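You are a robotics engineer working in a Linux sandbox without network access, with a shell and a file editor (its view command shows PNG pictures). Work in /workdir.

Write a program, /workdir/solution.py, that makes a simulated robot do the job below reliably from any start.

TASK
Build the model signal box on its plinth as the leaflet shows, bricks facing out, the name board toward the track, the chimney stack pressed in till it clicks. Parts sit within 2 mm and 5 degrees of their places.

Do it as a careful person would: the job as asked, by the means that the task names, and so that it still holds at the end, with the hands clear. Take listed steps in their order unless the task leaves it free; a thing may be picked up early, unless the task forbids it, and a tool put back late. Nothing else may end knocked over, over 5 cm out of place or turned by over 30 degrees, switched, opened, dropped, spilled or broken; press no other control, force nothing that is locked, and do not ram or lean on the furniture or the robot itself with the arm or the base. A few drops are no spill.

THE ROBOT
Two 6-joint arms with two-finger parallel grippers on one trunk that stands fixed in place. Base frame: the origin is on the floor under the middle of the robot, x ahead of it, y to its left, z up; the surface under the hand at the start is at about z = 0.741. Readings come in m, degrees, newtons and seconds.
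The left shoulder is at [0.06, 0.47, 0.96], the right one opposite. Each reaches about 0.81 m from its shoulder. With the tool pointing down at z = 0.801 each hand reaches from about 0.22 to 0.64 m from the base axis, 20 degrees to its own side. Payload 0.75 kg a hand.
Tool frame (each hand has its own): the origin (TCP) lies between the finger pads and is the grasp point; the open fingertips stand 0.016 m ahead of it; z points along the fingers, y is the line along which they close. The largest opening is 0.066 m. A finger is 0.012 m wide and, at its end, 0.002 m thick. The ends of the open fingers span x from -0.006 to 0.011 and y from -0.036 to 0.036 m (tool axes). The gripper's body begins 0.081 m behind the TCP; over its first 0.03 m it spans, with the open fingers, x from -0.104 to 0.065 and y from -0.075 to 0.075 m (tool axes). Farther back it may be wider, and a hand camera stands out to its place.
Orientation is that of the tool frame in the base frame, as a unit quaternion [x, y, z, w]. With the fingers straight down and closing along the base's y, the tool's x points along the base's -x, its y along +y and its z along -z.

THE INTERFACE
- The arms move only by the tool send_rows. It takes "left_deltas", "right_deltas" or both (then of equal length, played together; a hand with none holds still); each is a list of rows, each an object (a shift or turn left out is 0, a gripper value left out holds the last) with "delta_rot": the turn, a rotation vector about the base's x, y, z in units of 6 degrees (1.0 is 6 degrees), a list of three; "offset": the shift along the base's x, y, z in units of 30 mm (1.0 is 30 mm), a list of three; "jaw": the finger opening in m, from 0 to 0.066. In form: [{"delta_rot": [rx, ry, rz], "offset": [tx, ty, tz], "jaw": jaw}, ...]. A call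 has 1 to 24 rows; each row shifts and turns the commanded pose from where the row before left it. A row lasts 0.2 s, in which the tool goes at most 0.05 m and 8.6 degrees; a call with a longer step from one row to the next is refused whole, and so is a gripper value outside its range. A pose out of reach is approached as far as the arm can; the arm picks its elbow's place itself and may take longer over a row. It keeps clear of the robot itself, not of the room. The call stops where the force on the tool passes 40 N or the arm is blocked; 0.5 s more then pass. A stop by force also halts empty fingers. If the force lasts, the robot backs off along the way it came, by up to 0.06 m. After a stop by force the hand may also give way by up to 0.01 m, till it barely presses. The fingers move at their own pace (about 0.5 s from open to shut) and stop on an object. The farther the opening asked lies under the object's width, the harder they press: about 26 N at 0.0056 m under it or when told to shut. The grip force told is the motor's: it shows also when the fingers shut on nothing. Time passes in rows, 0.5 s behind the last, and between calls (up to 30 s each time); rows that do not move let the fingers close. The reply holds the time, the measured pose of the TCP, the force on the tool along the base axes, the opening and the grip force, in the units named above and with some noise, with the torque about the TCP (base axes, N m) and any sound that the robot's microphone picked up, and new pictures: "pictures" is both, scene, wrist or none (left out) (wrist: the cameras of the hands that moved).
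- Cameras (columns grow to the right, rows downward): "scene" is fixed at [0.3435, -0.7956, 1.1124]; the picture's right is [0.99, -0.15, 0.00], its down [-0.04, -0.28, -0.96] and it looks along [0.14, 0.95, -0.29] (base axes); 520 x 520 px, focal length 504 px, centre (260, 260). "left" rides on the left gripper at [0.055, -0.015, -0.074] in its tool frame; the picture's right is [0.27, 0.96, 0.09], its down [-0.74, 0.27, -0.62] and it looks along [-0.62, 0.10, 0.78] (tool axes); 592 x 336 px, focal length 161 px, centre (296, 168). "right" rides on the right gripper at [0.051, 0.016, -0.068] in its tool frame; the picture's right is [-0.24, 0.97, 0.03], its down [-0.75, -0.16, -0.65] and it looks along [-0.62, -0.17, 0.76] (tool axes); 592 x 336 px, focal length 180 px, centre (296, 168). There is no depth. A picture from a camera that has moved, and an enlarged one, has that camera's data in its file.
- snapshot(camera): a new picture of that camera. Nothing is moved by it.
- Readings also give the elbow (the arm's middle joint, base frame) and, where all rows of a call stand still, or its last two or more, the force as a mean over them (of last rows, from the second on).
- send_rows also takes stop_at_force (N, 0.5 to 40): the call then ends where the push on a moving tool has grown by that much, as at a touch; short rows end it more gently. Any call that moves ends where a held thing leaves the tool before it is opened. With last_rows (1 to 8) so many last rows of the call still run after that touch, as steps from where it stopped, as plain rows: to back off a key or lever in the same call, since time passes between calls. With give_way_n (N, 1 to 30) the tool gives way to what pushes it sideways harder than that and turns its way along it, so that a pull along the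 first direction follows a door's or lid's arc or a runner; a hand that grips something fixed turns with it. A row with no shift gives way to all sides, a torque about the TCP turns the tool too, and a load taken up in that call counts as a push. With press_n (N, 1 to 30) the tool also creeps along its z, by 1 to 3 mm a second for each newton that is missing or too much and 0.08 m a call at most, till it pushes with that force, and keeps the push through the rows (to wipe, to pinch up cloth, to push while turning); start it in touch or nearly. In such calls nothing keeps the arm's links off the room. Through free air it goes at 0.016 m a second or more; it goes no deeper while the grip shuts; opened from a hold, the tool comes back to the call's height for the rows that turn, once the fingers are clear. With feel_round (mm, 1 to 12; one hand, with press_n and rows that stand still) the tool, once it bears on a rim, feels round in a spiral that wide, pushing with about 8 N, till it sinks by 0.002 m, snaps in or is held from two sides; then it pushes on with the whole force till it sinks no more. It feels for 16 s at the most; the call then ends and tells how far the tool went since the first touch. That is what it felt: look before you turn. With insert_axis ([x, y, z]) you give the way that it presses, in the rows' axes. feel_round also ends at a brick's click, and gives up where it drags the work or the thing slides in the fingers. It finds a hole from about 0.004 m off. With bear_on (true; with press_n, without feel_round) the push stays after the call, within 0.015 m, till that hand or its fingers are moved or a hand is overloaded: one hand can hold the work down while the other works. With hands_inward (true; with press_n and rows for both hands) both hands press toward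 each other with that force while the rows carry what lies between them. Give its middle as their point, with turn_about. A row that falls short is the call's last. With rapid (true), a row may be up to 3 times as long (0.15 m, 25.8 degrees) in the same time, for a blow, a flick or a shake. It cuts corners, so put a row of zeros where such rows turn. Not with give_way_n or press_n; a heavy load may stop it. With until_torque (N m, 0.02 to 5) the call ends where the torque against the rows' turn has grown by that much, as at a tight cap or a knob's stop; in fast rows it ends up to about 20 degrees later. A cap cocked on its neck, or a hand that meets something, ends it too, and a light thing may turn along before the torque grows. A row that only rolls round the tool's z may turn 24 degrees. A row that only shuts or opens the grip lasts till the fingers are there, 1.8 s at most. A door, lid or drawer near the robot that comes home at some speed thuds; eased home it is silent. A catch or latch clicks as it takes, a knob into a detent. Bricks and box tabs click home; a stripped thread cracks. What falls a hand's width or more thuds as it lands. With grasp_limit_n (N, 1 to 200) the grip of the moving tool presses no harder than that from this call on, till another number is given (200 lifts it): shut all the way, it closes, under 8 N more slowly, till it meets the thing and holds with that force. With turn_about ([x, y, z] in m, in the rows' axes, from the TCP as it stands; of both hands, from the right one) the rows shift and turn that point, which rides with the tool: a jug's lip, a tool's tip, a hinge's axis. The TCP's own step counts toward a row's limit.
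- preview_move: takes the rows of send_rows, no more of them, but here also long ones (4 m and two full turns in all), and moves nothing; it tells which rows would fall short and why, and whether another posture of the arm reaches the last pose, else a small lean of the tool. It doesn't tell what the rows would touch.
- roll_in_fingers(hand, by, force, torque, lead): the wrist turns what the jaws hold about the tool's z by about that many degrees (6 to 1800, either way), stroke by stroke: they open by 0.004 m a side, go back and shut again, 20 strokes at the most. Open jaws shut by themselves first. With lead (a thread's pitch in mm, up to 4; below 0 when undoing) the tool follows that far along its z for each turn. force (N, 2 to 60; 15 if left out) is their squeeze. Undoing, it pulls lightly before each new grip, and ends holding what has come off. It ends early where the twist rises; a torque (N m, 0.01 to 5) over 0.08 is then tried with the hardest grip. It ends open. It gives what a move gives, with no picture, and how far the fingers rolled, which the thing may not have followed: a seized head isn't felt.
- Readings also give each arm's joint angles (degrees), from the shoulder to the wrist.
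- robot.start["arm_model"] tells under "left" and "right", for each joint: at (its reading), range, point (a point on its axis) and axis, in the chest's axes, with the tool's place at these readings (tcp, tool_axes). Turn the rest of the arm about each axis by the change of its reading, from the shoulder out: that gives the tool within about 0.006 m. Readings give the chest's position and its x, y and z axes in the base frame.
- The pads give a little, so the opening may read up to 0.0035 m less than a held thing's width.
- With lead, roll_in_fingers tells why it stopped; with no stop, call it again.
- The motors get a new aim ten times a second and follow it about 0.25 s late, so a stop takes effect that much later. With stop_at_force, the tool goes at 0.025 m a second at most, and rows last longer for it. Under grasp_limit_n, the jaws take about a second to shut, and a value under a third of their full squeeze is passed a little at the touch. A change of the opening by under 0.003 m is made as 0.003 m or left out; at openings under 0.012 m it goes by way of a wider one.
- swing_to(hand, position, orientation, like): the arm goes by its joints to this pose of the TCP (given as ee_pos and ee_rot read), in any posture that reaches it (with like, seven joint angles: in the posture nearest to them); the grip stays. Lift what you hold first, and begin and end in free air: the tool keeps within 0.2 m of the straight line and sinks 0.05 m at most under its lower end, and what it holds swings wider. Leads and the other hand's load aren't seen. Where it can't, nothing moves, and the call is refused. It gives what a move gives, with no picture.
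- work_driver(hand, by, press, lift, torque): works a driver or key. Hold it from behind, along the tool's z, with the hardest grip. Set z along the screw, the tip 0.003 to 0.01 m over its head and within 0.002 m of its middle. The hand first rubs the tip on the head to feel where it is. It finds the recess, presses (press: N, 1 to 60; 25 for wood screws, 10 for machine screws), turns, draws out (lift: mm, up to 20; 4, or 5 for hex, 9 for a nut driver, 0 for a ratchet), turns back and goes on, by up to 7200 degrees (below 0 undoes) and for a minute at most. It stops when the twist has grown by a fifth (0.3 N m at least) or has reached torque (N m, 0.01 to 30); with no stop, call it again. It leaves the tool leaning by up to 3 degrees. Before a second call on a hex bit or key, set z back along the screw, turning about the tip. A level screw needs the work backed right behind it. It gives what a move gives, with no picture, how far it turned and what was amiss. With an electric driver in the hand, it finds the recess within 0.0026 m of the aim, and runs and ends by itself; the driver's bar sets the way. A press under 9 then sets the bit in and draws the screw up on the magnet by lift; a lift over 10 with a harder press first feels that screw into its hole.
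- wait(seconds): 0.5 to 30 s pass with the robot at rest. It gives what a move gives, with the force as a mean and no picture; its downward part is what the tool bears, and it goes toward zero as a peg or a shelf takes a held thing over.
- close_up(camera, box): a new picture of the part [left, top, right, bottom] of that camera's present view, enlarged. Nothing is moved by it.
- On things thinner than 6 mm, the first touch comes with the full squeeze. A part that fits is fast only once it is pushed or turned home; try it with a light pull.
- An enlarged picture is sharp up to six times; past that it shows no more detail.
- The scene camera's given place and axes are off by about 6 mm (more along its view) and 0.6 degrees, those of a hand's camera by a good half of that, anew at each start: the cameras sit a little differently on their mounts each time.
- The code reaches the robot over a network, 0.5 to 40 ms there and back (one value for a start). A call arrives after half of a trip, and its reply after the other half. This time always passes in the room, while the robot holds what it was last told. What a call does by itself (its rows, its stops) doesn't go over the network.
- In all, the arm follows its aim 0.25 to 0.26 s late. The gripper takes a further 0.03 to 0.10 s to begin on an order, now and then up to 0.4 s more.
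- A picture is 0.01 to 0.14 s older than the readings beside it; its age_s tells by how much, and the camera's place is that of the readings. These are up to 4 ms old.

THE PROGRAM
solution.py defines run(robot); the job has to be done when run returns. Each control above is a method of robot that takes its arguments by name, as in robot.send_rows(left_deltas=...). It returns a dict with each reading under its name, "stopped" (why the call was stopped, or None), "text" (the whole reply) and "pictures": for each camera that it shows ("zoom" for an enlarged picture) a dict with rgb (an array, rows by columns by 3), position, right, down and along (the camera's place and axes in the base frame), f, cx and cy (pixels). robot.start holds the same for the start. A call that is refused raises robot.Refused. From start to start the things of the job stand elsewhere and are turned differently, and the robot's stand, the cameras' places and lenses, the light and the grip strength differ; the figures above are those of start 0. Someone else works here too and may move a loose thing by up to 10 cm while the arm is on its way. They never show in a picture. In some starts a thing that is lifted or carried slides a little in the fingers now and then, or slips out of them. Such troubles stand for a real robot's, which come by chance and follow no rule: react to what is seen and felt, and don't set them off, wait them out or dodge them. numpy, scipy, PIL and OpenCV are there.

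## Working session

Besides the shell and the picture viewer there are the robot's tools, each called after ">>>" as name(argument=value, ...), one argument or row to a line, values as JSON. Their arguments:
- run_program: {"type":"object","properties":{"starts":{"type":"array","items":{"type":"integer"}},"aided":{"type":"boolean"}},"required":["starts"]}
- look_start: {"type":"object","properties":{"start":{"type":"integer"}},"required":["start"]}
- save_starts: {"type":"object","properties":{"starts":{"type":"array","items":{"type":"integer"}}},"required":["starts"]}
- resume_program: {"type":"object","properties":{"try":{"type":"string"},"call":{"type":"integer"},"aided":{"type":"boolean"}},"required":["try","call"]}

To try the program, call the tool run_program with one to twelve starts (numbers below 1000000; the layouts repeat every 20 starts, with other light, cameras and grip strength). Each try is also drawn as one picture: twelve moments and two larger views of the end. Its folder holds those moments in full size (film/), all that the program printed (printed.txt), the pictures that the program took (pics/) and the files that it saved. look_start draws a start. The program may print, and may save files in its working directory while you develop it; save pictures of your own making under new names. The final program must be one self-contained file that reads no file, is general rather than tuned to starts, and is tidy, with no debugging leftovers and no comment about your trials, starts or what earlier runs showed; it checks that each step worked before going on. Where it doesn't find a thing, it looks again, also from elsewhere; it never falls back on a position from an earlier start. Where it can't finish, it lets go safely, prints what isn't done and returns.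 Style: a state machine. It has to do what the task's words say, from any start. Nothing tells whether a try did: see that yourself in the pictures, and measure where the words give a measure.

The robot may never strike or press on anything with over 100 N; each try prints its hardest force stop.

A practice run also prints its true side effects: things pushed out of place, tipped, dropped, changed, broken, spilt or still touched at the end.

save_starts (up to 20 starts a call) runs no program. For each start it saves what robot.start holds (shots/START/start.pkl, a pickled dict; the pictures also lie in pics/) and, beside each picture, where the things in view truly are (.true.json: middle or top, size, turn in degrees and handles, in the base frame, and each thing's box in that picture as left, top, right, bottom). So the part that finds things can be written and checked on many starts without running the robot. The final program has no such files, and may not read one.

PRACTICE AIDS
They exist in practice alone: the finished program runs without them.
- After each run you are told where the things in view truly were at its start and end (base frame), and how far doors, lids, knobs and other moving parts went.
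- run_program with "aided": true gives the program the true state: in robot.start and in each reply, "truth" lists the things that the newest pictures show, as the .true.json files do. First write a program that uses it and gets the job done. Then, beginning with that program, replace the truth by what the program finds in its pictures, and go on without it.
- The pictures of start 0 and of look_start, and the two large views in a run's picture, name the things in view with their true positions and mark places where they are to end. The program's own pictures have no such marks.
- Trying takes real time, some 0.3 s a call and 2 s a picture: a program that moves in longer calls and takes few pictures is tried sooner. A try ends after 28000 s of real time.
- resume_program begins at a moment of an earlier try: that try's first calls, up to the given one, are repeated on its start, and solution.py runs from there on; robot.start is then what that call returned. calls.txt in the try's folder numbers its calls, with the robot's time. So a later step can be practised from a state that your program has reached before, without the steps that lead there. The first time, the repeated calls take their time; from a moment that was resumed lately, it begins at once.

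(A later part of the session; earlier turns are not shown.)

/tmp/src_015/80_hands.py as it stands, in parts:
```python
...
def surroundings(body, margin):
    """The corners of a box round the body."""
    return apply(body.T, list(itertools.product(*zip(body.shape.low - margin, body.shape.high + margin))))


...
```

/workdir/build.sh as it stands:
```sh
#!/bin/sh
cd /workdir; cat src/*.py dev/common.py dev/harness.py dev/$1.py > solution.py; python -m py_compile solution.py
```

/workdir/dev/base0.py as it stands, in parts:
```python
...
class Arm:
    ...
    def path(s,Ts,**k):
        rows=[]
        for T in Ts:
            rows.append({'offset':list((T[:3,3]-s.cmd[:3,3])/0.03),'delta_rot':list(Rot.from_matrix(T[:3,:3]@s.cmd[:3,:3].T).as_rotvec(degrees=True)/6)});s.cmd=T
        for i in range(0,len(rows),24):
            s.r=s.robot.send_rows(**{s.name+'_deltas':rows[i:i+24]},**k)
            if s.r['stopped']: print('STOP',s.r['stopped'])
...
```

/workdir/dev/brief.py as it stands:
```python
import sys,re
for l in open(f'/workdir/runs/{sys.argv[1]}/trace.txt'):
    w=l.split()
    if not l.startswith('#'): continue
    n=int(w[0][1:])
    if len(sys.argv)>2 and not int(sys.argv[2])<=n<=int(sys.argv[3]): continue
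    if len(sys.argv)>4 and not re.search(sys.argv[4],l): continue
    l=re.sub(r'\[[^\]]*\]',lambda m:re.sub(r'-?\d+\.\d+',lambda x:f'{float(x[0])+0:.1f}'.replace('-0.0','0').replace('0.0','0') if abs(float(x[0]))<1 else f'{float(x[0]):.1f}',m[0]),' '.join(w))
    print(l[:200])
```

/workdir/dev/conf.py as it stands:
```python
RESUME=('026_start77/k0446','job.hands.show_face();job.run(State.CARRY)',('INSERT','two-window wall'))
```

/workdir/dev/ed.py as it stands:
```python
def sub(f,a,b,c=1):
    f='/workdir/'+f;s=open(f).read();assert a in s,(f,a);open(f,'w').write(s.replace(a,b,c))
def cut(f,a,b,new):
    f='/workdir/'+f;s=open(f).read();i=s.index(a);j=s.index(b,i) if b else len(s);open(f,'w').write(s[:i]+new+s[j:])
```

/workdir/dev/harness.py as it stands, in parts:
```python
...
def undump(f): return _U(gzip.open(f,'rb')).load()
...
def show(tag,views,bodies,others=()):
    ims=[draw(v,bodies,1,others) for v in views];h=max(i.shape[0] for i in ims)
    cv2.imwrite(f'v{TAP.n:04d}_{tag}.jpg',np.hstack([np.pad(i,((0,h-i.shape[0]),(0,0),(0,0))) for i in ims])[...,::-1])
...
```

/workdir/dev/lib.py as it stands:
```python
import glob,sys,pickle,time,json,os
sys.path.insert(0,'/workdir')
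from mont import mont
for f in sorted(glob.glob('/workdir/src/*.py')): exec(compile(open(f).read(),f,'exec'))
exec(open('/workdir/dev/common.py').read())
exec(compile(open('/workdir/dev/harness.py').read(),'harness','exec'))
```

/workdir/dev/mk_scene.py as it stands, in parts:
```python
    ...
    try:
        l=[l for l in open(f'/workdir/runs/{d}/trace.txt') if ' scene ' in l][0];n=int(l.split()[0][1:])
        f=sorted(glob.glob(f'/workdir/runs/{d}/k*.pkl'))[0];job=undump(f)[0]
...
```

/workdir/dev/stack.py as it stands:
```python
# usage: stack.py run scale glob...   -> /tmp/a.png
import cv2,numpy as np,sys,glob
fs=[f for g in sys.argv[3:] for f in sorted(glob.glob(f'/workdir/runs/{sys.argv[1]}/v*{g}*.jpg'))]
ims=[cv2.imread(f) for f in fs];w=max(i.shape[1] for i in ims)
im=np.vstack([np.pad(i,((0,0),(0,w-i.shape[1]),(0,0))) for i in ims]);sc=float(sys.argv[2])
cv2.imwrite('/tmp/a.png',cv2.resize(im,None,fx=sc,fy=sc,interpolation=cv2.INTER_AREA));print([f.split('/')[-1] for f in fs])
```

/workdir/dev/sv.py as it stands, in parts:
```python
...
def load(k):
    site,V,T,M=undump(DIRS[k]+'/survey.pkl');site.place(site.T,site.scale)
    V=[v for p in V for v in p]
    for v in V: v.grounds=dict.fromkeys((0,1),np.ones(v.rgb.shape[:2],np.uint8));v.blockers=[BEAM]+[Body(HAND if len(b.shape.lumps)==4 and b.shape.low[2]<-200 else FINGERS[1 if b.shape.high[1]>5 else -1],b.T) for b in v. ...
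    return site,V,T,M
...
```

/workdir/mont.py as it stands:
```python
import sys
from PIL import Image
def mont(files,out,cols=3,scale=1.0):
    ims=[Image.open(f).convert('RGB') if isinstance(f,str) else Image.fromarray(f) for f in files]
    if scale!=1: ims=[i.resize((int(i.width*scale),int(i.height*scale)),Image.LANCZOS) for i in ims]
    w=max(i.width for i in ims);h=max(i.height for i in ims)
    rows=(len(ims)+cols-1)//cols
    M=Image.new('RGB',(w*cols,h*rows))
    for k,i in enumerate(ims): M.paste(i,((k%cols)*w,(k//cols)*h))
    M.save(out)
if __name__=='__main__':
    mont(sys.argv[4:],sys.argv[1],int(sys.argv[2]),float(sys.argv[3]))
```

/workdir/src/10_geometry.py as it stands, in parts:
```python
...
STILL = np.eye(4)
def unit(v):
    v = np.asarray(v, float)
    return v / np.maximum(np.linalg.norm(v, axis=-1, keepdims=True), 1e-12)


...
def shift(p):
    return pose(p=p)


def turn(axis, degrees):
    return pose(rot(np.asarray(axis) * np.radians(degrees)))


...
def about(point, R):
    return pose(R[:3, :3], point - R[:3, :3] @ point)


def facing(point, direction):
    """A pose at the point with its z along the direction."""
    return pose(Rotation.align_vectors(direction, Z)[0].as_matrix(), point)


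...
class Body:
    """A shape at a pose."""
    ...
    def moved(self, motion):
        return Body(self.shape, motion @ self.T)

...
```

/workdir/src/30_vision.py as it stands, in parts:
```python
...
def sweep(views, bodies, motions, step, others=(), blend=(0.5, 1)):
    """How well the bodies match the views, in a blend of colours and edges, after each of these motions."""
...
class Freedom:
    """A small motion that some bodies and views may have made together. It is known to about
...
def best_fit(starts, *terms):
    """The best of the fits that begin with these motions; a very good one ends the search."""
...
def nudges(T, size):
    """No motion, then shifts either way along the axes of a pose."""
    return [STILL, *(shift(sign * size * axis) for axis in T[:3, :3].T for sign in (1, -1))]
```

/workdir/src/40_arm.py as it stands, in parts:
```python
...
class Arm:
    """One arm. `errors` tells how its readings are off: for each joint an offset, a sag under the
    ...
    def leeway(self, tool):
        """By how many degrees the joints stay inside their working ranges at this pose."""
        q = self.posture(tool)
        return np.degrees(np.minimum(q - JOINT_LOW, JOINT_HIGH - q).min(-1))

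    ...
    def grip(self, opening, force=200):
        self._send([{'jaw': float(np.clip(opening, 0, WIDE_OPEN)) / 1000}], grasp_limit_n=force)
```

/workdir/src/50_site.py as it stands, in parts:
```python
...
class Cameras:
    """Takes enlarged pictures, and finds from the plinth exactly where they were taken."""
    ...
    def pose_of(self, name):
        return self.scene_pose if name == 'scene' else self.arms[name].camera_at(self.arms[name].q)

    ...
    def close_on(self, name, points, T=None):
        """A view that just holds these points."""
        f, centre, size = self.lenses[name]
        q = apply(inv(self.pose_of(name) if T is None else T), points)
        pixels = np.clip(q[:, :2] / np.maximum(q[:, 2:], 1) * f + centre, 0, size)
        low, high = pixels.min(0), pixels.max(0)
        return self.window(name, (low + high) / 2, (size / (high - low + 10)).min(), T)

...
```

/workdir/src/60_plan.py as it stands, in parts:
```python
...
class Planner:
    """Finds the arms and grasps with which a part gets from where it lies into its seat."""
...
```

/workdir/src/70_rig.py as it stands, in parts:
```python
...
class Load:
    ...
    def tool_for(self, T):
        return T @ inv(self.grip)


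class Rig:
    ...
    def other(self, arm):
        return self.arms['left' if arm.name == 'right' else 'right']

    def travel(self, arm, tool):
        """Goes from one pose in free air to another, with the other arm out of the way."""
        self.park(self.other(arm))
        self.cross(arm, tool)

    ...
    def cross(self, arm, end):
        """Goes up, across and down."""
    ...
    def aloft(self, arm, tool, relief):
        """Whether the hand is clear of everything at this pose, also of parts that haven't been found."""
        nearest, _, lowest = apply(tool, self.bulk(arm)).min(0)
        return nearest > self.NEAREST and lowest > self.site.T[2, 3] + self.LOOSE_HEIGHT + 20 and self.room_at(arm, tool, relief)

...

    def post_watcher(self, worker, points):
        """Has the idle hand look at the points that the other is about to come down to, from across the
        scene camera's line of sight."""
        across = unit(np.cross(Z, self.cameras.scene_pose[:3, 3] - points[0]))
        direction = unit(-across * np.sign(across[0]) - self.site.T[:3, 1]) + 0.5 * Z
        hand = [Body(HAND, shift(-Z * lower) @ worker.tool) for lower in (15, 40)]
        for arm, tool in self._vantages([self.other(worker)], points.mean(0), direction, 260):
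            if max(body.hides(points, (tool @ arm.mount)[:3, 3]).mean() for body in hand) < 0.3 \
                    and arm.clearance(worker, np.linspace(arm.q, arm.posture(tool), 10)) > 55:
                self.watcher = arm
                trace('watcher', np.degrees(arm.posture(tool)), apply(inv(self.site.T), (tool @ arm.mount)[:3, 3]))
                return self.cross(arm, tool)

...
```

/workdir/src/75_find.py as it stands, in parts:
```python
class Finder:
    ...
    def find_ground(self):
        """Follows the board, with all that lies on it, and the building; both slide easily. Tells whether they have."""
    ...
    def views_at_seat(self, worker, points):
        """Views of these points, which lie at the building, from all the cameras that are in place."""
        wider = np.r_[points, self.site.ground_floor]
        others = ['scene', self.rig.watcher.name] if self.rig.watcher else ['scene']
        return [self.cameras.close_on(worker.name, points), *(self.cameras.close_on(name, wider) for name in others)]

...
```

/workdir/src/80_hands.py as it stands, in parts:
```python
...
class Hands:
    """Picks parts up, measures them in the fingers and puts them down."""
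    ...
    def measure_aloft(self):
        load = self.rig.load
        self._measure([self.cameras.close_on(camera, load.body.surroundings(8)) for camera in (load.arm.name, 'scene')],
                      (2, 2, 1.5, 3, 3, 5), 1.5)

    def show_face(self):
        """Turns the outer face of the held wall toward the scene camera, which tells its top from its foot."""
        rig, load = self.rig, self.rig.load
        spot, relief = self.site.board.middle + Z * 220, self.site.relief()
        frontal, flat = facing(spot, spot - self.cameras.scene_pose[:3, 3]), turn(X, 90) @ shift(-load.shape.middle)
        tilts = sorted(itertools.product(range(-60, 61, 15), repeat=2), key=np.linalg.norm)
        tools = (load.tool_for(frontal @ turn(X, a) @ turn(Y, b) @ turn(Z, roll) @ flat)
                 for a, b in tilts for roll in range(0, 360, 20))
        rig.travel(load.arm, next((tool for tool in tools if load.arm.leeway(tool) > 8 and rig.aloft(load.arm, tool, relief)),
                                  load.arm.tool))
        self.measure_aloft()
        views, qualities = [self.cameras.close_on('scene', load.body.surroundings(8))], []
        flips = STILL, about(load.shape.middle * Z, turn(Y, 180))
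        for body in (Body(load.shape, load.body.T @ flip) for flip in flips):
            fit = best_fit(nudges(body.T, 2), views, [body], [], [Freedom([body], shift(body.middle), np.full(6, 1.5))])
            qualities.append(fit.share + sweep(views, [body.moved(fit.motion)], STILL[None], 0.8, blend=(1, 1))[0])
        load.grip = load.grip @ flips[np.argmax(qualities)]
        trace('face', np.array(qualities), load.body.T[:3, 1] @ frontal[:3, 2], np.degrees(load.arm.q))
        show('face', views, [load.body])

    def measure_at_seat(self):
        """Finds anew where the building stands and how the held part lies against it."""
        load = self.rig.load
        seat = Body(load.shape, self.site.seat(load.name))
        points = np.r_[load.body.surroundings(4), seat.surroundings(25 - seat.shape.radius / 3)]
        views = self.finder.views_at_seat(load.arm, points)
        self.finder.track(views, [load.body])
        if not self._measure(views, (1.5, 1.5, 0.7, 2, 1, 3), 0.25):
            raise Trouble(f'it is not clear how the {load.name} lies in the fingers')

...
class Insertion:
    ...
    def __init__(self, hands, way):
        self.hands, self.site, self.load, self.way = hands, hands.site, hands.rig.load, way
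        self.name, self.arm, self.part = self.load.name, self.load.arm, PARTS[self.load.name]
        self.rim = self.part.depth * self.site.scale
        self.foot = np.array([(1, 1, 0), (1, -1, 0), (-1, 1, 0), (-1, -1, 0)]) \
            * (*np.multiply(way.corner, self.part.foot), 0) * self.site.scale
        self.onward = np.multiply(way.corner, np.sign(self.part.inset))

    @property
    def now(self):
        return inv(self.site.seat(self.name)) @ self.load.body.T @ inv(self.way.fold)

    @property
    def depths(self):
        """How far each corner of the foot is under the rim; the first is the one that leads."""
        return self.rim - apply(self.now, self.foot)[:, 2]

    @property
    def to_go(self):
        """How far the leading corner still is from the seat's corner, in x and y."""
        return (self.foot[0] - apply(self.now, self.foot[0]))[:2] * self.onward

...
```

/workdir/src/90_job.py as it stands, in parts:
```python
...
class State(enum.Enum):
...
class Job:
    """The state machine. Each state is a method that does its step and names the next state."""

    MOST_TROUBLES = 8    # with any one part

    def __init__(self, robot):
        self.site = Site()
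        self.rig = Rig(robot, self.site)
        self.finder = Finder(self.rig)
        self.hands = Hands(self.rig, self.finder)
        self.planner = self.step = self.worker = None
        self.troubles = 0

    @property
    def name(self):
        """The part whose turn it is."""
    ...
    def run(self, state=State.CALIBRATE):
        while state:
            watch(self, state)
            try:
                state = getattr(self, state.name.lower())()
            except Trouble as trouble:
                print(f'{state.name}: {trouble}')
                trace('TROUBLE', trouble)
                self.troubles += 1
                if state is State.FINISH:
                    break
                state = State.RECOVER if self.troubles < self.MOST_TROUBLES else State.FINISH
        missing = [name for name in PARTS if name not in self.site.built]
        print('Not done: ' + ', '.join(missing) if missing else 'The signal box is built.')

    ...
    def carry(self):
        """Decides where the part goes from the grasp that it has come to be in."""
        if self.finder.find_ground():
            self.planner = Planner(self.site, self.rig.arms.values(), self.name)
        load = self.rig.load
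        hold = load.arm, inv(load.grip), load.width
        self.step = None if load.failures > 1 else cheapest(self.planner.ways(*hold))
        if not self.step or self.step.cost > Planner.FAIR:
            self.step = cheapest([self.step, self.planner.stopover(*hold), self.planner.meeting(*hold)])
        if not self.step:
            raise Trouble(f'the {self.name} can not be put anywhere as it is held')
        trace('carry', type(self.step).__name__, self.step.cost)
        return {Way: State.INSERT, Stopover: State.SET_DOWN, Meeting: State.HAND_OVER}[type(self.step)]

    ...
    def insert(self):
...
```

```bash
cd /workdir; python dev/brief.py 027_start77 0 9999 | cut -c1-170 | head -40;  python dev/stack.py 027_start77 0.8 face
```

```text
#449 measure 0.87 [0.8 0.9] 0.36 [0 0 0 0 0 0]
#450 face [1.2 1.2] 0.18 [-68.2 56.6 48.0 69.2 78.2 -66.0]
#450 STATE CARRY two-window wall t 6 cpu 1 MB 173
#451 slide 9 0.68 [-0.3 0.1 -0.1]
#452 slide 48 0.89 [0 0.1 0]
#452 carry Meeting 35.66
#452 STATE HAND_OVER two-window wall t 45 cpu 37 MB 252
#456 measure 0.86 [0.9 0] 0.11 [-0.3 3.0 0.3 -2.9 -0.3 -4.3]
#461 meeting 0.65 [0.3 1.2 0.6 0 0 0]
#463 reach [-1.3 -0.7 -20.4 0 -0.2 -0.2]
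#464 reach [-0.6 0.7 -11.7 -0.1 0.2 0.3]
#465 reach [0.6 0.3 0.4 -0.1 0.2 0.2]
#466 closed 45.20 46.34
#473 measure 0.76 [0.7 0.8] 0.28 [0.7 1.0 0.1 -0.1 -0.1 0.1]
#473 STATE CARRY two-window wall t 110 cpu 40 MB 252
#474 slide 9 0.69 [0.2 -0.3 -0.1]
#475 slide 48 0.90 [0 0 0]
#475 carry Meeting 8.88
#475 STATE HAND_OVER two-window wall t 115 cpu 41 MB 286
#479 measure 0.76 [0.7 0.9] 0.21 [-0.7 -1.3 -0.1 0.2 0.2 0.1]
#484 meeting 0.67 [0.4 -1.4 -0.4 0 0 0]
#486 reach [-0.4 -2.5 -23.0 0.3 -0.5 0.1]
#487 reach [-0.6 -0.8 -12.2 0.2 0 0]
#488 reach [-1.3 1.7 -0.3 -0.2 -0.1 -0.2]
#489 closed 2.40 3.30
#496 measure 0.70 [0.6 0.9] 0.13 [0.5 -0.6 1.4 -0.4 0.2 0.2]
#496 STATE CARRY two-window wall t 156 cpu 44 MB 286
#497 slide 9 0.70 [0 0.3 0.1]
#498 slide 48 0.90 [0 0 0]
#498 carry Way 0.46
#498 STATE INSERT two-window wall t 158 cpu 44 MB 286
['v0450_face.jpg']
```

```bash
cd /workdir/dev && export OMP_NUM_THREADS=1 && cat > t42.py <<'EOF'
from lib import *
job,_=undump('../runs/026_start77/k0446_CARRY.pkl');site=job.site;rig=job.rig;load=rig.load
print(load.arm.name,rig.cameras.scene_pose[:3,3],site.board.middle,load.grip.round(2))
relief=site.relief()
for arm in rig.arms.values():
  load.arm=arm
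  for h in (150,220):
    spot=site.board.middle+Z*h
    frontal, flat = facing(spot, spot - rig.cameras.scene_pose[:3, 3]), turn(X, 90) @ shift(-load.shape.middle)
    tilts = sorted(itertools.product(range(-60, 61, 15), repeat=2), key=np.linalg.norm)
    L=[(a,b,r) for a,b in tilts for r in range(0,360,20)]
    tools=np.array([load.tool_for(frontal @ turn(X, a) @ turn(Y, b) @ turn(Z, roll) @ flat) for a,b,roll in L])
    lee=arm.leeway(tools);k=np.flatnonzero(lee>8)
    print(arm.name,h,len(k),[(L[i],rig.aloft(arm,tools[i],relief)) for i in k[:6]])
EOF
python t42.py; sed -n 1,40p ../src/50_site.py
```

```text
left [ 251.54  775.82 1139.61] [451.41   3.08 742.47] [[ -0.99  -0.12   0.02  18.76]
 [  0.    -0.22  -0.98  22.56]
 [  0.12  -0.97   0.22 -12.53]
 [  0.     0.     0.     1.  ]]
left 150 0 []
left 220 0 []
right 150 129 [((-15, 0, 0), np.True_), ((-15, 0, 20), np.True_), ((-15, -15, 260), np.False_), ((-15, -15, 280), np.False_), ((-15, -15, 300), np.False_), ((-15, -15, 320), np.False_)]
right 220 186 [((0, 0, 320), np.True_), ((0, 0, 340), np.True_), ((-15, 0, 0), np.True_), ((-15, 0, 20), np.True_), ((-15, 0, 40), np.True_), ((-15, 0, 220), np.True_)]


# ---------------------------------------------------------------------------------------------
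# What is known of the work place
# ---------------------------------------------------------------------------------------------

class Relief:
    """A map of how high things stand, with a margin round each."""

    CELL, HALF = 1.0, 800

    def __init__(self, site, bodies):
        self.back = inv(site.T)
        x, y = np.meshgrid(*[np.arange(-self.HALF, self.HALF, dtype=np.float32)] * 2, sparse=True)
        low, high = site.board.shape.low, site.board.shape.high
        loose = apply(self.back, [body.middle for body in site.bodies()])
        behind = np.clip((y - max(high[1] + 55, loose[:, 1].max() + 40)) * 1.7, 0, 300)
        left, right = min(low[0], loose[:, 0].min()), max(high[0], loose[:, 0].max())
        beside = np.clip((np.maximum(left - x, x - right) - 70) * 1.5, 0, 70)
        self.heights = (np.maximum(behind, beside) + low[2]).astype(np.float32)
        for body in (BEAM, *bodies):
            for corners in body.shape.lumps:
                self._stamp(apply(self.back @ body.T, corners))
        self._widened = {}

    def _stamp(self, corners):
        low = np.clip(np.floor(corners.min(0)[:2]).astype(int), -self.HALF, self.HALF - 1)
        high = np.clip(np.ceil(corners.max(0)[:2]).astype(int), -self.HALF, self.HALF - 1) + 1
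        x, y = np.meshgrid(np.arange(low[0], high[0]), np.arange(low[1], high[1]))
        planes = ConvexHull(corners).equations
        level = -(x[..., None] * planes[:, 0] + y[..., None] * planes[:, 1] + planes[:, 3] - 0.4)
        roofs = planes[:, 2] > -1e-3
        top = (level[..., roofs] / np.maximum(planes[roofs, 2], 1e-3)).min(-1)
        bottom = (level[..., ~roofs] / planes[~roofs, 2]).max(-1)
        cells = y + self.HALF, x + self.HALF
        self.heights[cells] = np.maximum(self.heights[cells], np.where(top > bottom, top, -np.inf))

    def headroom(self, points, margin):
        """How far each point is above the highest thing within the margin round it."""
        if margin not in self._widened:
```

```bash
cd /workdir && export OMP_NUM_THREADS=1 && cat > /tmp/e.py <<'EOF'
import sys; sys.path.insert(0,'/workdir/dev')
from ed import *
cut('src/80_hands.py','    def show_face(self):','    def measure_at_seat(self):','''    def show_face(self):
        """Shows the outer face of the held wall to the other hand's camera, which tells its top from its foot."""
        rig, load = self.rig, self.rig.load
        spot, relief = self.site.board.middle + Z * 180, self.site.relief()
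        frontal = facing(spot, spot - rig.other(load.arm).shoulder - Z * 150)
        tilts = sorted(itertools.product(range(-60, 61, 15), repeat=2), key=np.linalg.norm)
        for (a, b), roll in itertools.product(tilts, range(0, 360, 20)):
            tool = load.tool_for(frontal @ turn(X, a) @ turn(Y, b) @ turn(Z, roll) @ turn(X, 90) @ shift(-load.shape.middle))
            if load.arm.leeway(tool) > 10 and rig.aloft(load.arm, tool, relief):
                rig.travel(load.arm, tool)
                break
        self.measure_aloft()
        rig.post_watcher(load.arm, load.body.surroundings(0), -load.body.T[:3, 1])
        views, qualities = [self.cameras.close_on(rig.onlookers[-1], load.body.surroundings(8))], []
        flips = STILL, about(load.shape.middle * Z, turn(Y, 180))
        for body in (Body(load.shape, load.body.T @ flip) for flip in flips):
            fit = best_fit(nudges(body.T, 2), views, [body], [], [Freedom([body], shift(body.middle), np.full(6, 1.5))])
            qualities.append(fit.share + sweep(views, [body.moved(fit.motion)], STILL[None], 0.8, blend=(1, 1))[0])
        load.grip = load.grip @ flips[np.argmax(qualities)]
        trace('face', np.array(qualities), load.body.T[:3, 1] @ unit(load.body.middle - views[0].eye), np.degrees(load.arm.q))
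        show('face', views, [load.body])

''')
sub('src/70_rig.py','''    def post_watcher(self, worker, points):
        """Has the idle hand look at the points that the other is about to come down to, from across the
        scene camera's line of sight."""
        across = unit(np.cross(Z, self.cameras.scene_pose[:3, 3] - points[0]))
        direction = unit(-across * np.sign(across[0]) - self.site.T[:3, 1]) + 0.5 * Z
''','''    def post_watcher(self, worker, points, direction=None):
        """Has the idle hand look at the points where the other works; if no direction is given, from across the
        scene camera's line of sight."""
        if direction is None:
            across = unit(np.cross(Z, self.cameras.scene_pose[:3, 3] - points[0]))
            direction = unit(-across * np.sign(across[0]) - self.site.T[:3, 1]) + 0.5 * Z
''')
sub('src/70_rig.py','''    def travel(self, arm, tool):''','''    @property
    def onlookers(self):
        """The cameras that see the working hand."""
        return ['scene', self.watcher.name] if self.watcher else ['scene']

    def travel(self, arm, tool):''')
sub('src/75_find.py','''        others = ['scene', self.rig.watcher.name] if self.rig.watcher else ['scene']
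        return [self.cameras.close_on(worker.name, points), *(self.cameras.close_on(name, wider) for name in others)]''',
'''        return [self.cameras.close_on(worker.name, points), *(self.cameras.close_on(name, wider) for name in self.rig.onlookers)]''')
EOF
python /tmp/e.py; cd dev; cat > t42.py <<'EOF'
from lib import *
class Done(Exception): pass
def fake(self,postures,**k): self.q=np.array(postures[-1]);self.path=postures
Arm.move=fake;Hands.measure_aloft=lambda s:None
def co(self,name,points,T=None): raise Done(name)
Cameras.close_on=co
def trace(*a): pass
for nm in ('left','right'):
 for wall in ('two-window wall','door wall'):
  job,_=undump('../runs/026_start77/k0446_CARRY.pkl');site=job.site;rig=job.rig;load=rig.load
  P=Planner(site,rig.arms.values(),wall)
  G=[g for g,w in zip(P.grasps,P.widths) if w>20 and g[1,2]<-0.6]
  out=[]
  for g in G[::len(G)//6]:
    for a in rig.arms.values(): a.q=a.home.copy()
    rig.watcher=None;load.arm=rig.arms[nm];load.name=wall;load.shape=site.shapes[wall];load.grip=inv(g);t=time.time()
    try: job.hands.show_face()
    except Done as d:
        eye=rig.cameras.pose_of(d.args[0])[:3,3]
        out.append(f"{d.args[0][0]}{load.body.T[:3,1]@unit(load.body.middle-eye):.2f}/{np.linalg.norm(load.body.middle-eye):.0f}/{time.time()-t:.0f}s")
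  print(nm,wall,*out,np.degrees(load.arm.q).round(),np.degrees(rig.other(load.arm).q).round())
EOF
python t42.py
```

```text
#0 watcher [47.89 -4.86 116.02 9.79 16.00 -20.85] [180.22 -108.52 285.98]
#0 watcher [47.89 -4.86 116.02 9.79 16.00 -20.85] [180.22 -108.52 285.98]
#0 watcher [47.93 -4.76 115.64 9.40 16.32 -40.44] [192.00 -91.21 288.16]
#0 watcher [47.89 -4.86 116.02 9.79 16.00 -20.85] [180.22 -108.52 285.98]
#0 watcher [47.89 -4.86 116.02 9.79 16.00 -20.85] [180.22 -108.52 285.98]
#0 watcher [47.93 -4.76 115.64 9.40 16.32 -40.44] [192.00 -91.21 288.16]
#0 watcher [47.89 -4.86 116.02 9.79 16.00 -20.85] [180.22 -108.52 285.98]
left two-window wall r0.99/260/1s r0.99/260/1s r0.95/260/1s r0.99/260/1s r0.99/260/1s r0.84/260/1s r0.99/260/1s [-34.  47.  77. -91.  61.  -8.] [ 48.  -5. 116.  10.  16. -21.]
#0 watcher [47.89 -4.86 116.02 9.79 16.00 -20.85] [180.22 -108.52 285.98]
#0 watcher [47.89 -4.86 116.02 9.79 16.00 -20.85] [180.22 -108.52 285.98]
#0 watcher [47.89 -4.86 116.02 9.79 16.00 -20.85] [180.22 -108.52 285.98]
#0 watcher [47.89 -4.86 116.02 9.79 16.00 -20.85] [180.22 -108.52 285.98]
#0 watcher [47.89 -4.86 116.02 9.79 16.00 -20.85] [180.22 -108.52 285.98]
#0 watcher [47.89 -4.86 116.02 9.79 16.00 -20.85] [180.22 -108.52 285.98]
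#0 watcher [47.89 -4.86 116.02 9.79 16.00 -20.85] [180.22 -108.52 285.98]
left door wall r0.99/260/1s r0.99/260/1s r0.99/260/1s r0.99/260/1s r0.99/260/1s r0.99/260/1s r0.99/260/1s [-32.  43.  77. -81.  64. -23.] [ 48.  -5. 116.  10.  16. -21.]
#0 watcher [-52.43 -5.68 112.16 5.38 21.96 14.31] [-170.07 -105.63 312.16]
#0 watcher [-52.43 -5.68 112.16 5.38 21.96 14.31] [-170.07 -105.63 312.16]
#0 watcher [-53.87 -6.05 113.50 8.82 21.05 30.20] [-177.46 -97.23 311.72]
#0 watcher [-52.43 -5.68 112.16 5.38 21.96 14.31] [-170.07 -105.63 312.16]
#0 watcher [-52.43 -5.68 112.16 5.38 21.96 14.31] [-170.07 -105.63 312.16]
#0 watcher [-53.87 -6.05 113.50 8.82 21.05 30.20] [-177.46 -97.23 311.72]
#0 watcher [-52.43 -5.68 112.16 5.38 21.96 14.31] [-170.07 -105.63 312.16]
right two-window wall l0.97/260/1s l0.97/260/1s l0.90/260/1s l0.97/260/1s l0.97/260/1s l0.78/260/1s l0.97/260/1s [32. 48. 75. 99. 60. 12.] [-52.  -6. 112.   5.  22.  14.]
#0 watcher [-52.43 -5.68 112.16 5.38 21.96 14.31] [-170.07 -105.63 312.16]
#0 watcher [-52.43 -5.68 112.16 5.38 21.96 14.31] [-170.07 -105.63 312.16]
#0 watcher [-52.43 -5.68 112.16 5.38 21.96 14.31] [-170.07 -105.63 312.16]
#0 watcher [-52.43 -5.68 112.16 5.38 21.96 14.31] [-170.07 -105.63 312.16]
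#0 watcher [-52.43 -5.68 112.16 5.38 21.96 14.31] [-170.07 -105.63 312.16]
#0 watcher [-52.43 -5.68 112.16 5.38 21.96 14.31] [-170.07 -105.63 312.16]
#0 watcher [-52.43 -5.68 112.16 5.38 21.96 14.31] [-170.07 -105.63 312.16]
right door wall l0.97/260/1s l0.97/260/1s l0.97/260/1s l0.97/260/1s l0.97/260/1s l0.97/260/1s l0.97/260/1s [31. 51. 56. 72. 75. 57.] [-52.  -6. 112.   5.  22.  14.]
```

```bash
cd /workdir && ./build.sh e6
```

```text
(no output)
```

>>> resume_program(
  try="026_start77",
  call=446,
)

```text
start 77: the program ran to its end; ended at 1046 s after 31 calls; force stops 0; side effects: sb front is still touched; picture: runs/028_start77/film.png
truly, at the start (base frame, m): two-window wall middle [0.507, 0.234, 0.766], turned -93.0 degrees; flue wall middle [0.454, 0.234, 0.766], turned -90.0 degrees; door wall middle [0.389, 0.264, 0.766], turned -86.0 degrees; one-window wall middle [0.378, 0.195, 0.766], turned -90.0 degrees; socketed floor middle [0.603, 0.149, 0.748], turned 80.0 degrees; lever frame middle [0.313, -0.132, 0.76], turned -8.0 degrees; model stove middle [0.627, -0.229, 0.739], turned -85.0 degrees; model desk middle [0.341, -0.223, 0.755], turned 113.0 degrees; glazed cabin middle [0.532, -0.121, 0.768], turned 19.0 degrees; slate roof middle [0.451, -0.175, 0.759], turned 116.0 degrees; green stair unit middle [0.542, -0.252, 0.772], turned -9.0 degrees; brick chimney stack middle [0.416, 0.188, 0.75], turned 138.0 degrees; signal box plinth middle [0.409, 0.005, 0.773], turned -90.0 degrees; signal box kit board middle [0.451, 0.005, 0.742], turned -90.0 degrees; blue plug middle [0.522, 0.422, 0.739], turned 90.0 degrees; green t-shirt middle [0.592, -0.504, 0.764], its own corners (two of the hem, then the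 upper outer ends) [[0.671, -0.5, 0.734], [0.599, -0.508, 0.734], [0.543, -0.406, 0.734], [0.646, -0.581, 0.734]], the middle of its top edge [0.508, -0.482, 0.738], 20% lying open
truly, at the end (base frame, m): two-window wall middle [0.453, 0.009, 0.889], turned -26.0 degrees; flue wall middle [0.442, 0.027, 0.78], turned 90.0 degrees; door wall middle [0.397, 0.265, 0.75], turned -90.0 degrees; one-window wall middle [0.378, 0.195, 0.766], turned -90.0 degrees; socketed floor middle [0.611, 0.146, 0.743], turned 92.0 degrees; lever frame middle [0.313, -0.132, 0.76], turned -8.0 degrees; model stove middle [0.627, -0.229, 0.739], turned -85.0 degrees; model desk middle [0.341, -0.223, 0.755], turned 113.0 degrees; glazed cabin middle [0.532, -0.121, 0.768], turned 19.0 degrees; slate roof middle [0.451, -0.175, 0.759], turned 116.0 degrees; green stair unit middle [0.542, -0.252, 0.772], turned -9.0 degrees; brick chimney stack middle [0.416, 0.188, 0.75], turned 138.0 degrees; signal box plinth middle [0.41, 0.005, 0.773], turned -90.0 degrees; signal box kit board middle [0.451, 0.005, 0.742], turned -90.0 degrees; signal box leaflet middle [0.782, -0.048, 0.863], turned -92.0 degrees
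```

```bash
cd /workdir && python dev/brief.py 028_start77 0 9999 "measure|face|carry|meeting|closed" | cut -c1-170 | head -40;  python dev/stack.py 028_start77 0.8 face
```

```text
#450 measure 0.95 [1.0 0.9] 0.58 [-0.1 0.3 -0.2 -0.4 -0.1 -0.6]
#452 face [0.9 1.3] 0.95 [-30.8 54.6 65.3 -82.7 82.8 -113.0]
#454 carry Meeting 9.88
#458 measure 0.93 [0.9 1.0] 0.12 [-0.2 -2.6 -1.1 0.5 -0.2 -6.2]
#463 meeting 0.61 [0.8 0.7 -0.3 0 0 0]
#468 closed 2.40 3.30
#475 measure 0.93 [0.8 1.0] 0.38 [-0.5 0.1 -0.5 0.4 0.8 0]
#477 carry Way 0.83
['v0452_face.jpg']
```

View /tmp/a.png

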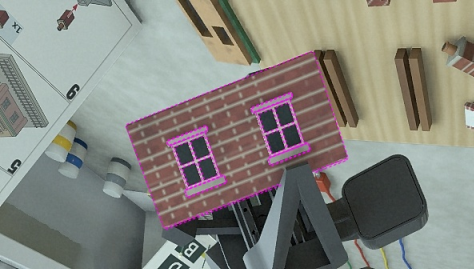

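```bash
cd /workdir && grep -H TROUBLE runs/02[346]_start*/trace.txt | grep -v "TEST DROP" | sed 's/runs\///; s/\/trace.txt//; s/TROUBLE//' | cut -c1-90 | awk '{k=$1" "$3$4$5$6; sub(/:#[0-9]+/,"",k); if(k!=p) print; p=k}'; cat > /tmp/e.py <<'EOF'
import sys; sys.path.insert(0,'/workdir/dev')
from ed import *
sub('src/90_job.py','''    MOST_TROUBLES = 8    # with any one part
''','''    MOST_TROUBLES, MOST_GRASPS = 8, 16    # with any one part
''')
sub('src/90_job.py','''        self.troubles = 0

    @property
    def name''','''        self.troubles = self.grasps = 0

    @property
    def name''')
sub('src/90_job.py','''        self.troubles = 0
        return State.SURVEY''','''        self.troubles = self.grasps = 0
        return State.SURVEY''')
sub('src/90_job.py','''        if self.finder.find_ground():
''','''        self.grasps += 1
        if self.grasps > self.MOST_GRASPS:
            return State.FINISH
        if self.finder.find_ground():
''')
sub('src/90_job.py','''            except Trouble as trouble:
                print(f'{state.name}: {trouble}')
                trace('TROUBLE', trouble)
''','''            except (Trouble, ValueError) as trouble:
                print(f'{state.name}: {trouble}')
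                trace('TROUBLE', trouble if isinstance(trouble, Trouble) else traceback.format_exc())
''')
EOF
python /tmp/e.py; ./build.sh e6
```

```text
023_start24:#620  the door wall is no longer where it was
023_start24:#642  the door wall is not where it was
023_start27:#781  it is not clear how the stairs lies in the fingers
023_start27:#948  the stairs does not go in
023_start27:#1499  neither hand can take the chimney
023_start27:#1527  the fingers did not close on the chimney
023_start27:#1742  the chimney does not go in
023_start37:#382  the flue wall does not go in
023_start37:#537  the flue wall is not where it was
023_start37:#704  the left arm stopped: stopped in row 9 (left hand): the force on the too
023_start37:#790  the flue wall does not sit right
024_start40:#413  the one-window wall is no longer where it was
024_start40:#531  the door wall is not where it was
024_start49:#1011  the right arm stopped: stopped in row 7 (right hand): the held thing le
024_start57:#511  the fingers did not close on the door wall
024_start57:#872  the plinth is not to be seen clearly
024_start57:#1097  neither hand can take the stove
026_start50:#59  the left camera does not find the plinth
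026_start51:#487  the fingers did not close on the two-window wall
026_start51:#522  the two-window wall is not where it was
026_start51:#570  the left arm stopped: stopped in row 7 (left hand): the held thing left 
026_start51:#634  the fingers did not close on the two-window wall
026_start51:#887  the door wall is no longer where it was
026_start51:#1395  the desk does not go in
026_start51:#2307  the right arm stopped: stopped in row 9 (right hand): the force on the 
026_start77:#399  the fingers did not close on the two-window wall
```

>>> run_program(
  starts=[30,31,33,34,35,36],
)

```text
start 30: the program ran to its end; ended at 3131 s after 1505 calls; force stops 0; side effects: none; picture: runs/029_start30/film.png
truly, at the start (base frame, m): two-window wall middle [0.483, 0.114, 0.779], turned -86.0 degrees; flue wall middle [0.434, 0.108, 0.779], turned -91.0 degrees; door wall middle [0.362, 0.146, 0.779], turned -91.0 degrees; one-window wall middle [0.336, 0.061, 0.779], turned -105.0 degrees; socketed floor middle [0.508, -0.079, 0.765], turned -167.0 degrees; lever frame middle [0.368, -0.389, 0.774], turned -53.0 degrees; model stove middle [0.386, -0.371, 0.776], turned 102.0 degrees; model desk middle [0.265, -0.315, 0.759], turned 59.0 degrees; glazed cabin middle [0.539, -0.272, 0.78], turned 67.0 degrees; slate roof middle [0.376, -0.277, 0.773], turned -66.0 degrees; green stair unit middle [0.476, -0.388, 0.784], turned -42.0 degrees; brick chimney stack middle [0.591, -0.047, 0.753], turned -51.0 degrees; signal box plinth middle [0.388, -0.11, 0.786], turned -91.0 degrees; signal box kit board middle [0.428, -0.111, 0.756], turned -91.0 degrees; blue plug middle [0.505, 0.305, 0.753], turned 89.0 degrees; signal box leaflet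 middle [0.733, -0.067, 0.882], turned -88.0 degrees
truly, at the end (base frame, m): two-window wall middle [0.388, -0.088, 0.792], turned -91.0 degrees; flue wall middle [0.425, -0.089, 0.792], turned 89.0 degrees; door wall middle [0.407, -0.044, 0.792], turned 179.0 degrees; one-window wall middle [0.405, -0.133, 0.792], turned -1.0 degrees; socketed floor middle [0.406, -0.089, 0.817], turned -91.0 degrees; lever frame middle [0.397, -0.083, 0.835], turned -91.0 degrees; model stove middle [0.415, -0.06, 0.837], turned -91.0 degrees; glazed cabin middle [0.406, -0.089, 0.842], turned -92.0 degrees; slate roof middle [0.406, -0.089, 0.875], turned -92.0 degrees; green stair unit middle [0.404, -0.161, 0.792], turned -91.0 degrees; brick chimney stack middle [0.416, -0.06, 0.9], turned 85.0 degrees
PICK: the door wall is no longer where it was
INSERT: the chimney does not go in
INSERT: it is not clear how the chimney lies in the fingers
The signal box is built.

start 31: the program ran to its end; ended at 2168 s after 1147 calls; force stops 0; side effects: none; picture: runs/029_start31/film.png
truly, at the start (base frame, m): two-window wall middle [0.497, 0.103, 0.767], turned -92.0 degrees; flue wall middle [0.426, 0.092, 0.767], turned -92.0 degrees; door wall middle [0.351, 0.135, 0.767], turned -92.0 degrees; one-window wall middle [0.334, 0.066, 0.767], turned -87.0 degrees; socketed floor middle [0.536, -0.201, 0.751], turned 122.0 degrees; lever frame middle [0.543, -0.379, 0.76], turned -56.0 degrees; model stove middle [0.332, -0.252, 0.763], turned -64.0 degrees; model desk middle [0.524, -0.398, 0.755], turned -70.0 degrees; glazed cabin middle [0.505, -0.312, 0.768], turned 87.0 degrees; slate roof middle [0.391, -0.304, 0.759], turned -46.0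 degrees; green stair unit middle [0.469, -0.398, 0.772], turned 119.0 degrees; brick chimney stack middle [0.289, -0.224, 0.75], turned 67.0 degrees; signal box plinth middle [0.372, -0.135, 0.774], turned -92.0 degrees; signal box kit board middle [0.414, -0.137, 0.742], turned -92.0 degrees; blue plug middle [0.502, 0.277, 0.739], turned 88.0 degrees; red plug middle [0.578, 0.274, 0.739], turned 88.0 degrees
truly, at the end (base frame, m): two-window wall middle [0.37, -0.117, 0.78], turned -92.0 degrees; flue wall middle [0.409, -0.119, 0.78], turned 88.0 degrees; door wall middle [0.391, -0.071, 0.78], turned 178.0 degrees; one-window wall middle [0.387, -0.164, 0.78], turned -2.0 degrees; socketed floor middle [0.389, -0.118, 0.806], turned -92.0 degrees; lever frame middle [0.38, -0.111, 0.825], turned -92.0 degrees; model stove middle [0.399, -0.087, 0.827], turned -2.0 degrees; glazed cabin middle [0.389, -0.117, 0.832], turned -92.0 degrees; slate roof middle [0.39, -0.117, 0.867], turned -92.0 degrees; green stair unit middle [0.386, -0.194, 0.779], turned -92.0 degrees; brick chimney stack middle [0.401, -0.086, 0.894], turned 179.0 degrees
The signal box is built.

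start 33: the program ran to its end; ended at 2400 s after 1265 calls; force stops 0; side effects: none; picture: runs/029_start33/film.png
truly, at the start (base frame, m): two-window wall middle [0.486, 0.281, 0.765], turned -85.0 degrees; flue wall middle [0.418, 0.274, 0.765], turned -85.0 degrees; door wall middle [0.34, 0.305, 0.765], turned -85.0 degrees; one-window wall middle [0.333, 0.247, 0.765], turned -80.0 degrees; socketed floor middle [0.539, 0.019, 0.75], turned -45.0 degrees; lever frame middle [0.538, -0.065, 0.759], turned -112.0 degrees; model stove middle [0.298, -0.106, 0.751], turned 168.0 degrees; model desk middle [0.293, -0.013, 0.744], turned -54.0 degrees; glazed cabin middle [0.526, 0.165, 0.766], turned -140.0 degrees; slate roof middle [0.452, -0.138, 0.758], turned 11.0 degrees; green stair unit middle [0.54, -0.218, 0.77], turned -11.0 degrees; brick chimney stack middle [0.53, 0.296, 0.749], turned -88.0 degrees; signal box plinth middle [0.396, 0.047, 0.772], turned -85.0 degrees; signal box kit board middle [0.437, 0.051, 0.741], turned -85.0 degrees; blue plug middle [0.467, 0.473, 0.738], turned 95.0 degrees; red plug middle [0.543, 0.48, 0.738], turned 95.0 degrees
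truly, at the end (base frame, m): two-window wall middle [0.392, 0.066, 0.779], turned -84.0 degrees; flue wall middle [0.429, 0.071, 0.779], turned 96.0 degrees; door wall middle [0.405, 0.114, 0.779], turned -174.0 degrees; one-window wall middle [0.415, 0.023, 0.779], turned 6.0 degrees; socketed floor middle [0.411, 0.068, 0.804], turned -84.0 degrees; lever frame middle [0.401, 0.073, 0.822], turned -84.0 degrees; model stove middle [0.417, 0.1, 0.825], turned -84.0 degrees; model desk middle [0.421, 0.056, 0.817], turned -84.0 degrees; glazed cabin middle [0.411, 0.068, 0.829], turned -84.0 degrees; slate roof middle [0.411, 0.068, 0.863], turned -84.0 degrees; green stair unit middle [0.418, -0.005, 0.778], turned -84.0 degrees; brick chimney stack middle [0.417, 0.099, 0.889], turned -175.0 degrees
The signal box is built.

start 34: the program ran to its end; ended at 3248 s after 1613 calls; force stops 0; side effects: none; picture: runs/029_start34/film.png
truly, at the start (base frame, m): two-window wall middle [0.553, 0.177, 0.768], turned -83.0 degrees; flue wall middle [0.483, 0.169, 0.768], turned -83.0 degrees; door wall middle [0.403, 0.198, 0.768], turned -83.0 degrees; one-window wall middle [0.434, 0.118, 0.768], turned -83.0 degrees; socketed floor middle [0.602, 0.238, 0.752], turned 141.0 degrees; lever frame middle [0.376, -0.026, 0.762], turned 128.0 degrees; model stove middle [0.584, -0.292, 0.764], turned 137.0 degrees; model desk middle [0.396, -0.25, 0.757], turned -40.0 degrees; glazed cabin middle [0.597, -0.078, 0.769], turned -74.0 degrees; slate roof middle [0.535, -0.26, 0.761], turned -109.0 degrees; green stair unit middle [0.625, -0.315, 0.773], turned 34.0 degrees; brick chimney stack middle [0.611, 0.042, 0.751], turned 88.0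 degrees; signal box plinth middle [0.467, -0.064, 0.775], turned -83.0 degrees; signal box kit board middle [0.509, -0.059, 0.744], turned -83.0 degrees
truly, at the end (base frame, m): two-window wall middle [0.465, -0.048, 0.781], turned -81.0 degrees; flue wall middle [0.503, -0.042, 0.781], turned 99.0 degrees; door wall middle [0.476, 0.001, 0.781], turned -171.0 degrees; one-window wall middle [0.49, -0.091, 0.781], turned 9.0 degrees; socketed floor middle [0.484, -0.045, 0.807], turned -82.0 degrees; lever frame middle [0.473, -0.04, 0.826], turned -82.0 degrees; model stove middle [0.488, -0.013, 0.828], turned 97.0 degrees; model desk middle [0.494, -0.057, 0.821], turned 98.0 degrees; glazed cabin middle [0.484, -0.045, 0.833], turned -82.0 degrees; slate roof middle [0.484, -0.045, 0.868], turned -82.0 degrees; green stair unit middle [0.495, -0.119, 0.781], turned -81.0 degrees; brick chimney stack middle [0.49, -0.013, 0.895], turned 96.0 degrees
PICK: the floor is no longer where it was
PICK: the right arm stopped: stopped in row 7 (right hand): the held thing left the tool; the commanded pose is now the measured one
The signal box is built.

start 35: the program ran to its end; ended at 2318 s after 1183 calls; force stops 0; side effects: none; picture: runs/029_start35/film.png
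truly, at the start (base frame, m): two-window wall middle [0.437, 0.238, 0.769], turned -100.0 degrees; flue wall middle [0.388, 0.237, 0.769], turned -91.0 degrees; door wall middle [0.316, 0.276, 0.769], turned -91.0 degrees; one-window wall middle [0.314, 0.201, 0.769], turned -91.0 degrees; socketed floor middle [0.497, 0.02, 0.754], turned 160.0 degrees; lever frame middle [0.224, 0.018, 0.757], turned 153.0 degrees; model stove middle [0.535, -0.241, 0.755], turned 133.0 degrees; model desk middle [0.316, -0.15, 0.758], turned -22.0 degrees; glazed cabin middle [0.459, -0.109, 0.77], turned -59.0 degrees; slate roof middle [0.389, -0.162, 0.762], turned 87.0 degrees; green stair unit middle [0.454, -0.236, 0.774], turned -36.0 degrees; brick chimney stack middle [0.459, 0.128, 0.753], turned -168.0 degrees; signal box plinth middle [0.341, 0.019, 0.775], turned -91.0 degrees; signal box kit board middle [0.381, 0.018, 0.746], turned -91.0 degrees; blue plug middle [0.46, 0.433, 0.743], turned 89.0 degrees; signal box leaflet middle [0.682, -0.006, 0.87], turned -92.0 degrees
truly, at the end (base frame, m): two-window wall middle [0.336, 0.036, 0.782], turned -92.0 degrees; flue wall middle [0.373, 0.035, 0.782], turned 88.0 degrees; door wall middle [0.355, 0.08, 0.782], turned 178.0 degrees; one-window wall middle [0.353, -0.009, 0.782], turned -2.0 degrees; socketed floor middle [0.354, 0.035, 0.806], turned -92.0 degrees; lever frame middle [0.346, 0.041, 0.824], turned -92.0 degrees; model stove middle [0.364, 0.065, 0.827], turned 178.0 degrees; glazed cabin middle [0.354, 0.035, 0.831], turned -92.0 degrees; slate roof middle [0.355, 0.035, 0.864], turned -92.0 degrees; green stair unit middle [0.352, -0.037, 0.781], turned -92.0 degrees; brick chimney stack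 middle [0.365, 0.064, 0.89], turned 177.0 degrees
PICK: the fingers caught something else with the door wall
The signal box is built.

start 36: the program ran to its end; ended at 2358 s after 1218 calls; force stops 0; side effects: none; picture: runs/029_start36/film.png
truly, at the start (base frame, m): two-window wall middle [0.508, 0.29, 0.783], turned -86.0 degrees; flue wall middle [0.44, 0.285, 0.782], turned -86.0 degrees; door wall middle [0.364, 0.317, 0.783], turned -86.0 degrees; one-window wall middle [0.382, 0.249, 0.783], turned -95.0 degrees; socketed floor middle [0.576, -0.068, 0.768], turned -79.0 degrees; lever frame middle [0.383, -0.151, 0.777], turned -134.0 degrees; model stove middle [0.441, -0.202, 0.779], turned 154.0 degrees; model desk middle [0.291, 0.002, 0.762], turned -115.0 degrees; glazed cabin middle [0.573, 0.223, 0.784], turned -100.0 degrees; slate roof middle [0.468, -0.093, 0.776], turned -146.0 degrees; green stair unit middle [0.528, -0.187, 0.787], turned -152.0 degrees; brick chimney stack middle [0.273, 0.154, 0.756], turned 75.0 degrees; signal box plinth middle [0.414, 0.062, 0.789], turned -86.0 degrees; signal box kit board middle [0.454, 0.065, 0.759], turned -86.0 degrees; blue plug middle [0.494, 0.486, 0.756], turned 94.0 degrees; red plug middle [0.57, 0.491, 0.756], turned 94.0 degrees
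truly, at the end (base frame, m): two-window wall middle [0.41, 0.082, 0.796], turned -86.0 degrees; flue wall middle [0.446, 0.086, 0.796], turned 94.0 degrees; door wall middle [0.424, 0.129, 0.796], turned -176.0 degrees; one-window wall middle [0.431, 0.039, 0.796], turned 4.0 degrees; socketed floor middle [0.428, 0.084, 0.82], turned -86.0 degrees; lever frame middle [0.419, 0.089, 0.839], turned -86.0 degrees; model stove middle [0.434, 0.114, 0.841], turned -86.0 degrees; model desk middle [0.438, 0.071, 0.834], turned -86.0 degrees; glazed cabin middle [0.429, 0.083, 0.846], turned -86.0 degrees; slate roof middle [0.428, 0.083, 0.879], turned -86.0 degrees; green stair unit middle [0.432, 0.011, 0.795], turned -85.0 degrees; brick chimney stack middle [0.436, 0.113, 0.905], turned 94.0 degrees
The signal box is built.
```

```bash
cd /workdir; cp solution.py dev/solution_029.py; grep -n TROUBLE runs/029_start3[045]/trace.txt | cut -c1-110; n=$(grep "caught" runs/029_start35/trace.txt | sed 's/#\([0-9]*\).*/\1/'); python dev/brief.py 029_start35 $((n-32)) $((n+60)) "=====|light|closed|grip|measure|lower 0|TROUBLE|inspect" | cut -c1-150
```

```text
runs/029_start30/trace.txt:334:#541 TROUBLE the door wall is no longer where it was
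runs/029_start30/trace.txt:1100:#1375 TROUBLE the chimney does not go in
runs/029_start30/trace.txt:1128:#1402 TROUBLE it is not clear how the chimney lies in the fingers
runs/029_start34/trace.txt:555:#758 TROUBLE the floor is no longer where it was
runs/029_start34/trace.txt:1116:#1389 TROUBLE the right arm stopped: stopped in row 7 (right hand): the held t
runs/029_start35/trace.txt:298:#499 TROUBLE the fingers caught something else with the door wall
#470 inspect door wall door wall 1.32 [-1.5 -0.1 -0.2 -0.1 -0.1 -0.2]
#470 ===== door wall left 0.92 lean 0.27 cant -0.21 [0 0 33.0]
#481 lower 0 [1.5 -0.8 0.6 -0.1 -0.4 0.5] 4.60
#482 light 4.80 5.10
#484 closed 4.10 3.16
#488 measure 0.74 [0.8 0.7] 0.24 [0.8 0 -1.9 0.3 0.7 0.5]
#488 grip vs plan [0.3 -0.9 -0.3 -0.1 0.6 -0.3] askew 0.31 20.80
#492 measure 0.76 [0.8 0.8] 0.28 [0.2 0.4 -0.1 0.2 -0.2 -1.1]
#495 lower 0 [1.0 -0.2 1.0 0 0.1 0.1] 9.50
#499 TROUBLE the fingers caught something else with the door wall
#521 inspect door wall door wall 1.34 [0 -0.3 -0.4 2.7 -0.9 0.5]
#521 ===== door wall left 1.11 lean 2.66 cant -2.66 [0 0 33.0]
#532 lower 0 [0.5 -0.7 0.1 0 -0.2 0.4] 5.90
#533 light 4.80 5.40
#535 closed 4.10 3.16
#539 measure 0.75 [0.8 0.7] 0.27 [0.3 0.3 -0.7 0.1 0.7 0.2]
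#539 grip vs plan [-0.9 -0.9 -0.6 0.2 -0.1 -0.4] askew 0.46 20.90
#549 measure 0.87 [0.7 0.9 0.9] 0.59 [0 0.2 -0.1 0.1 -0.5 -0.3]
```

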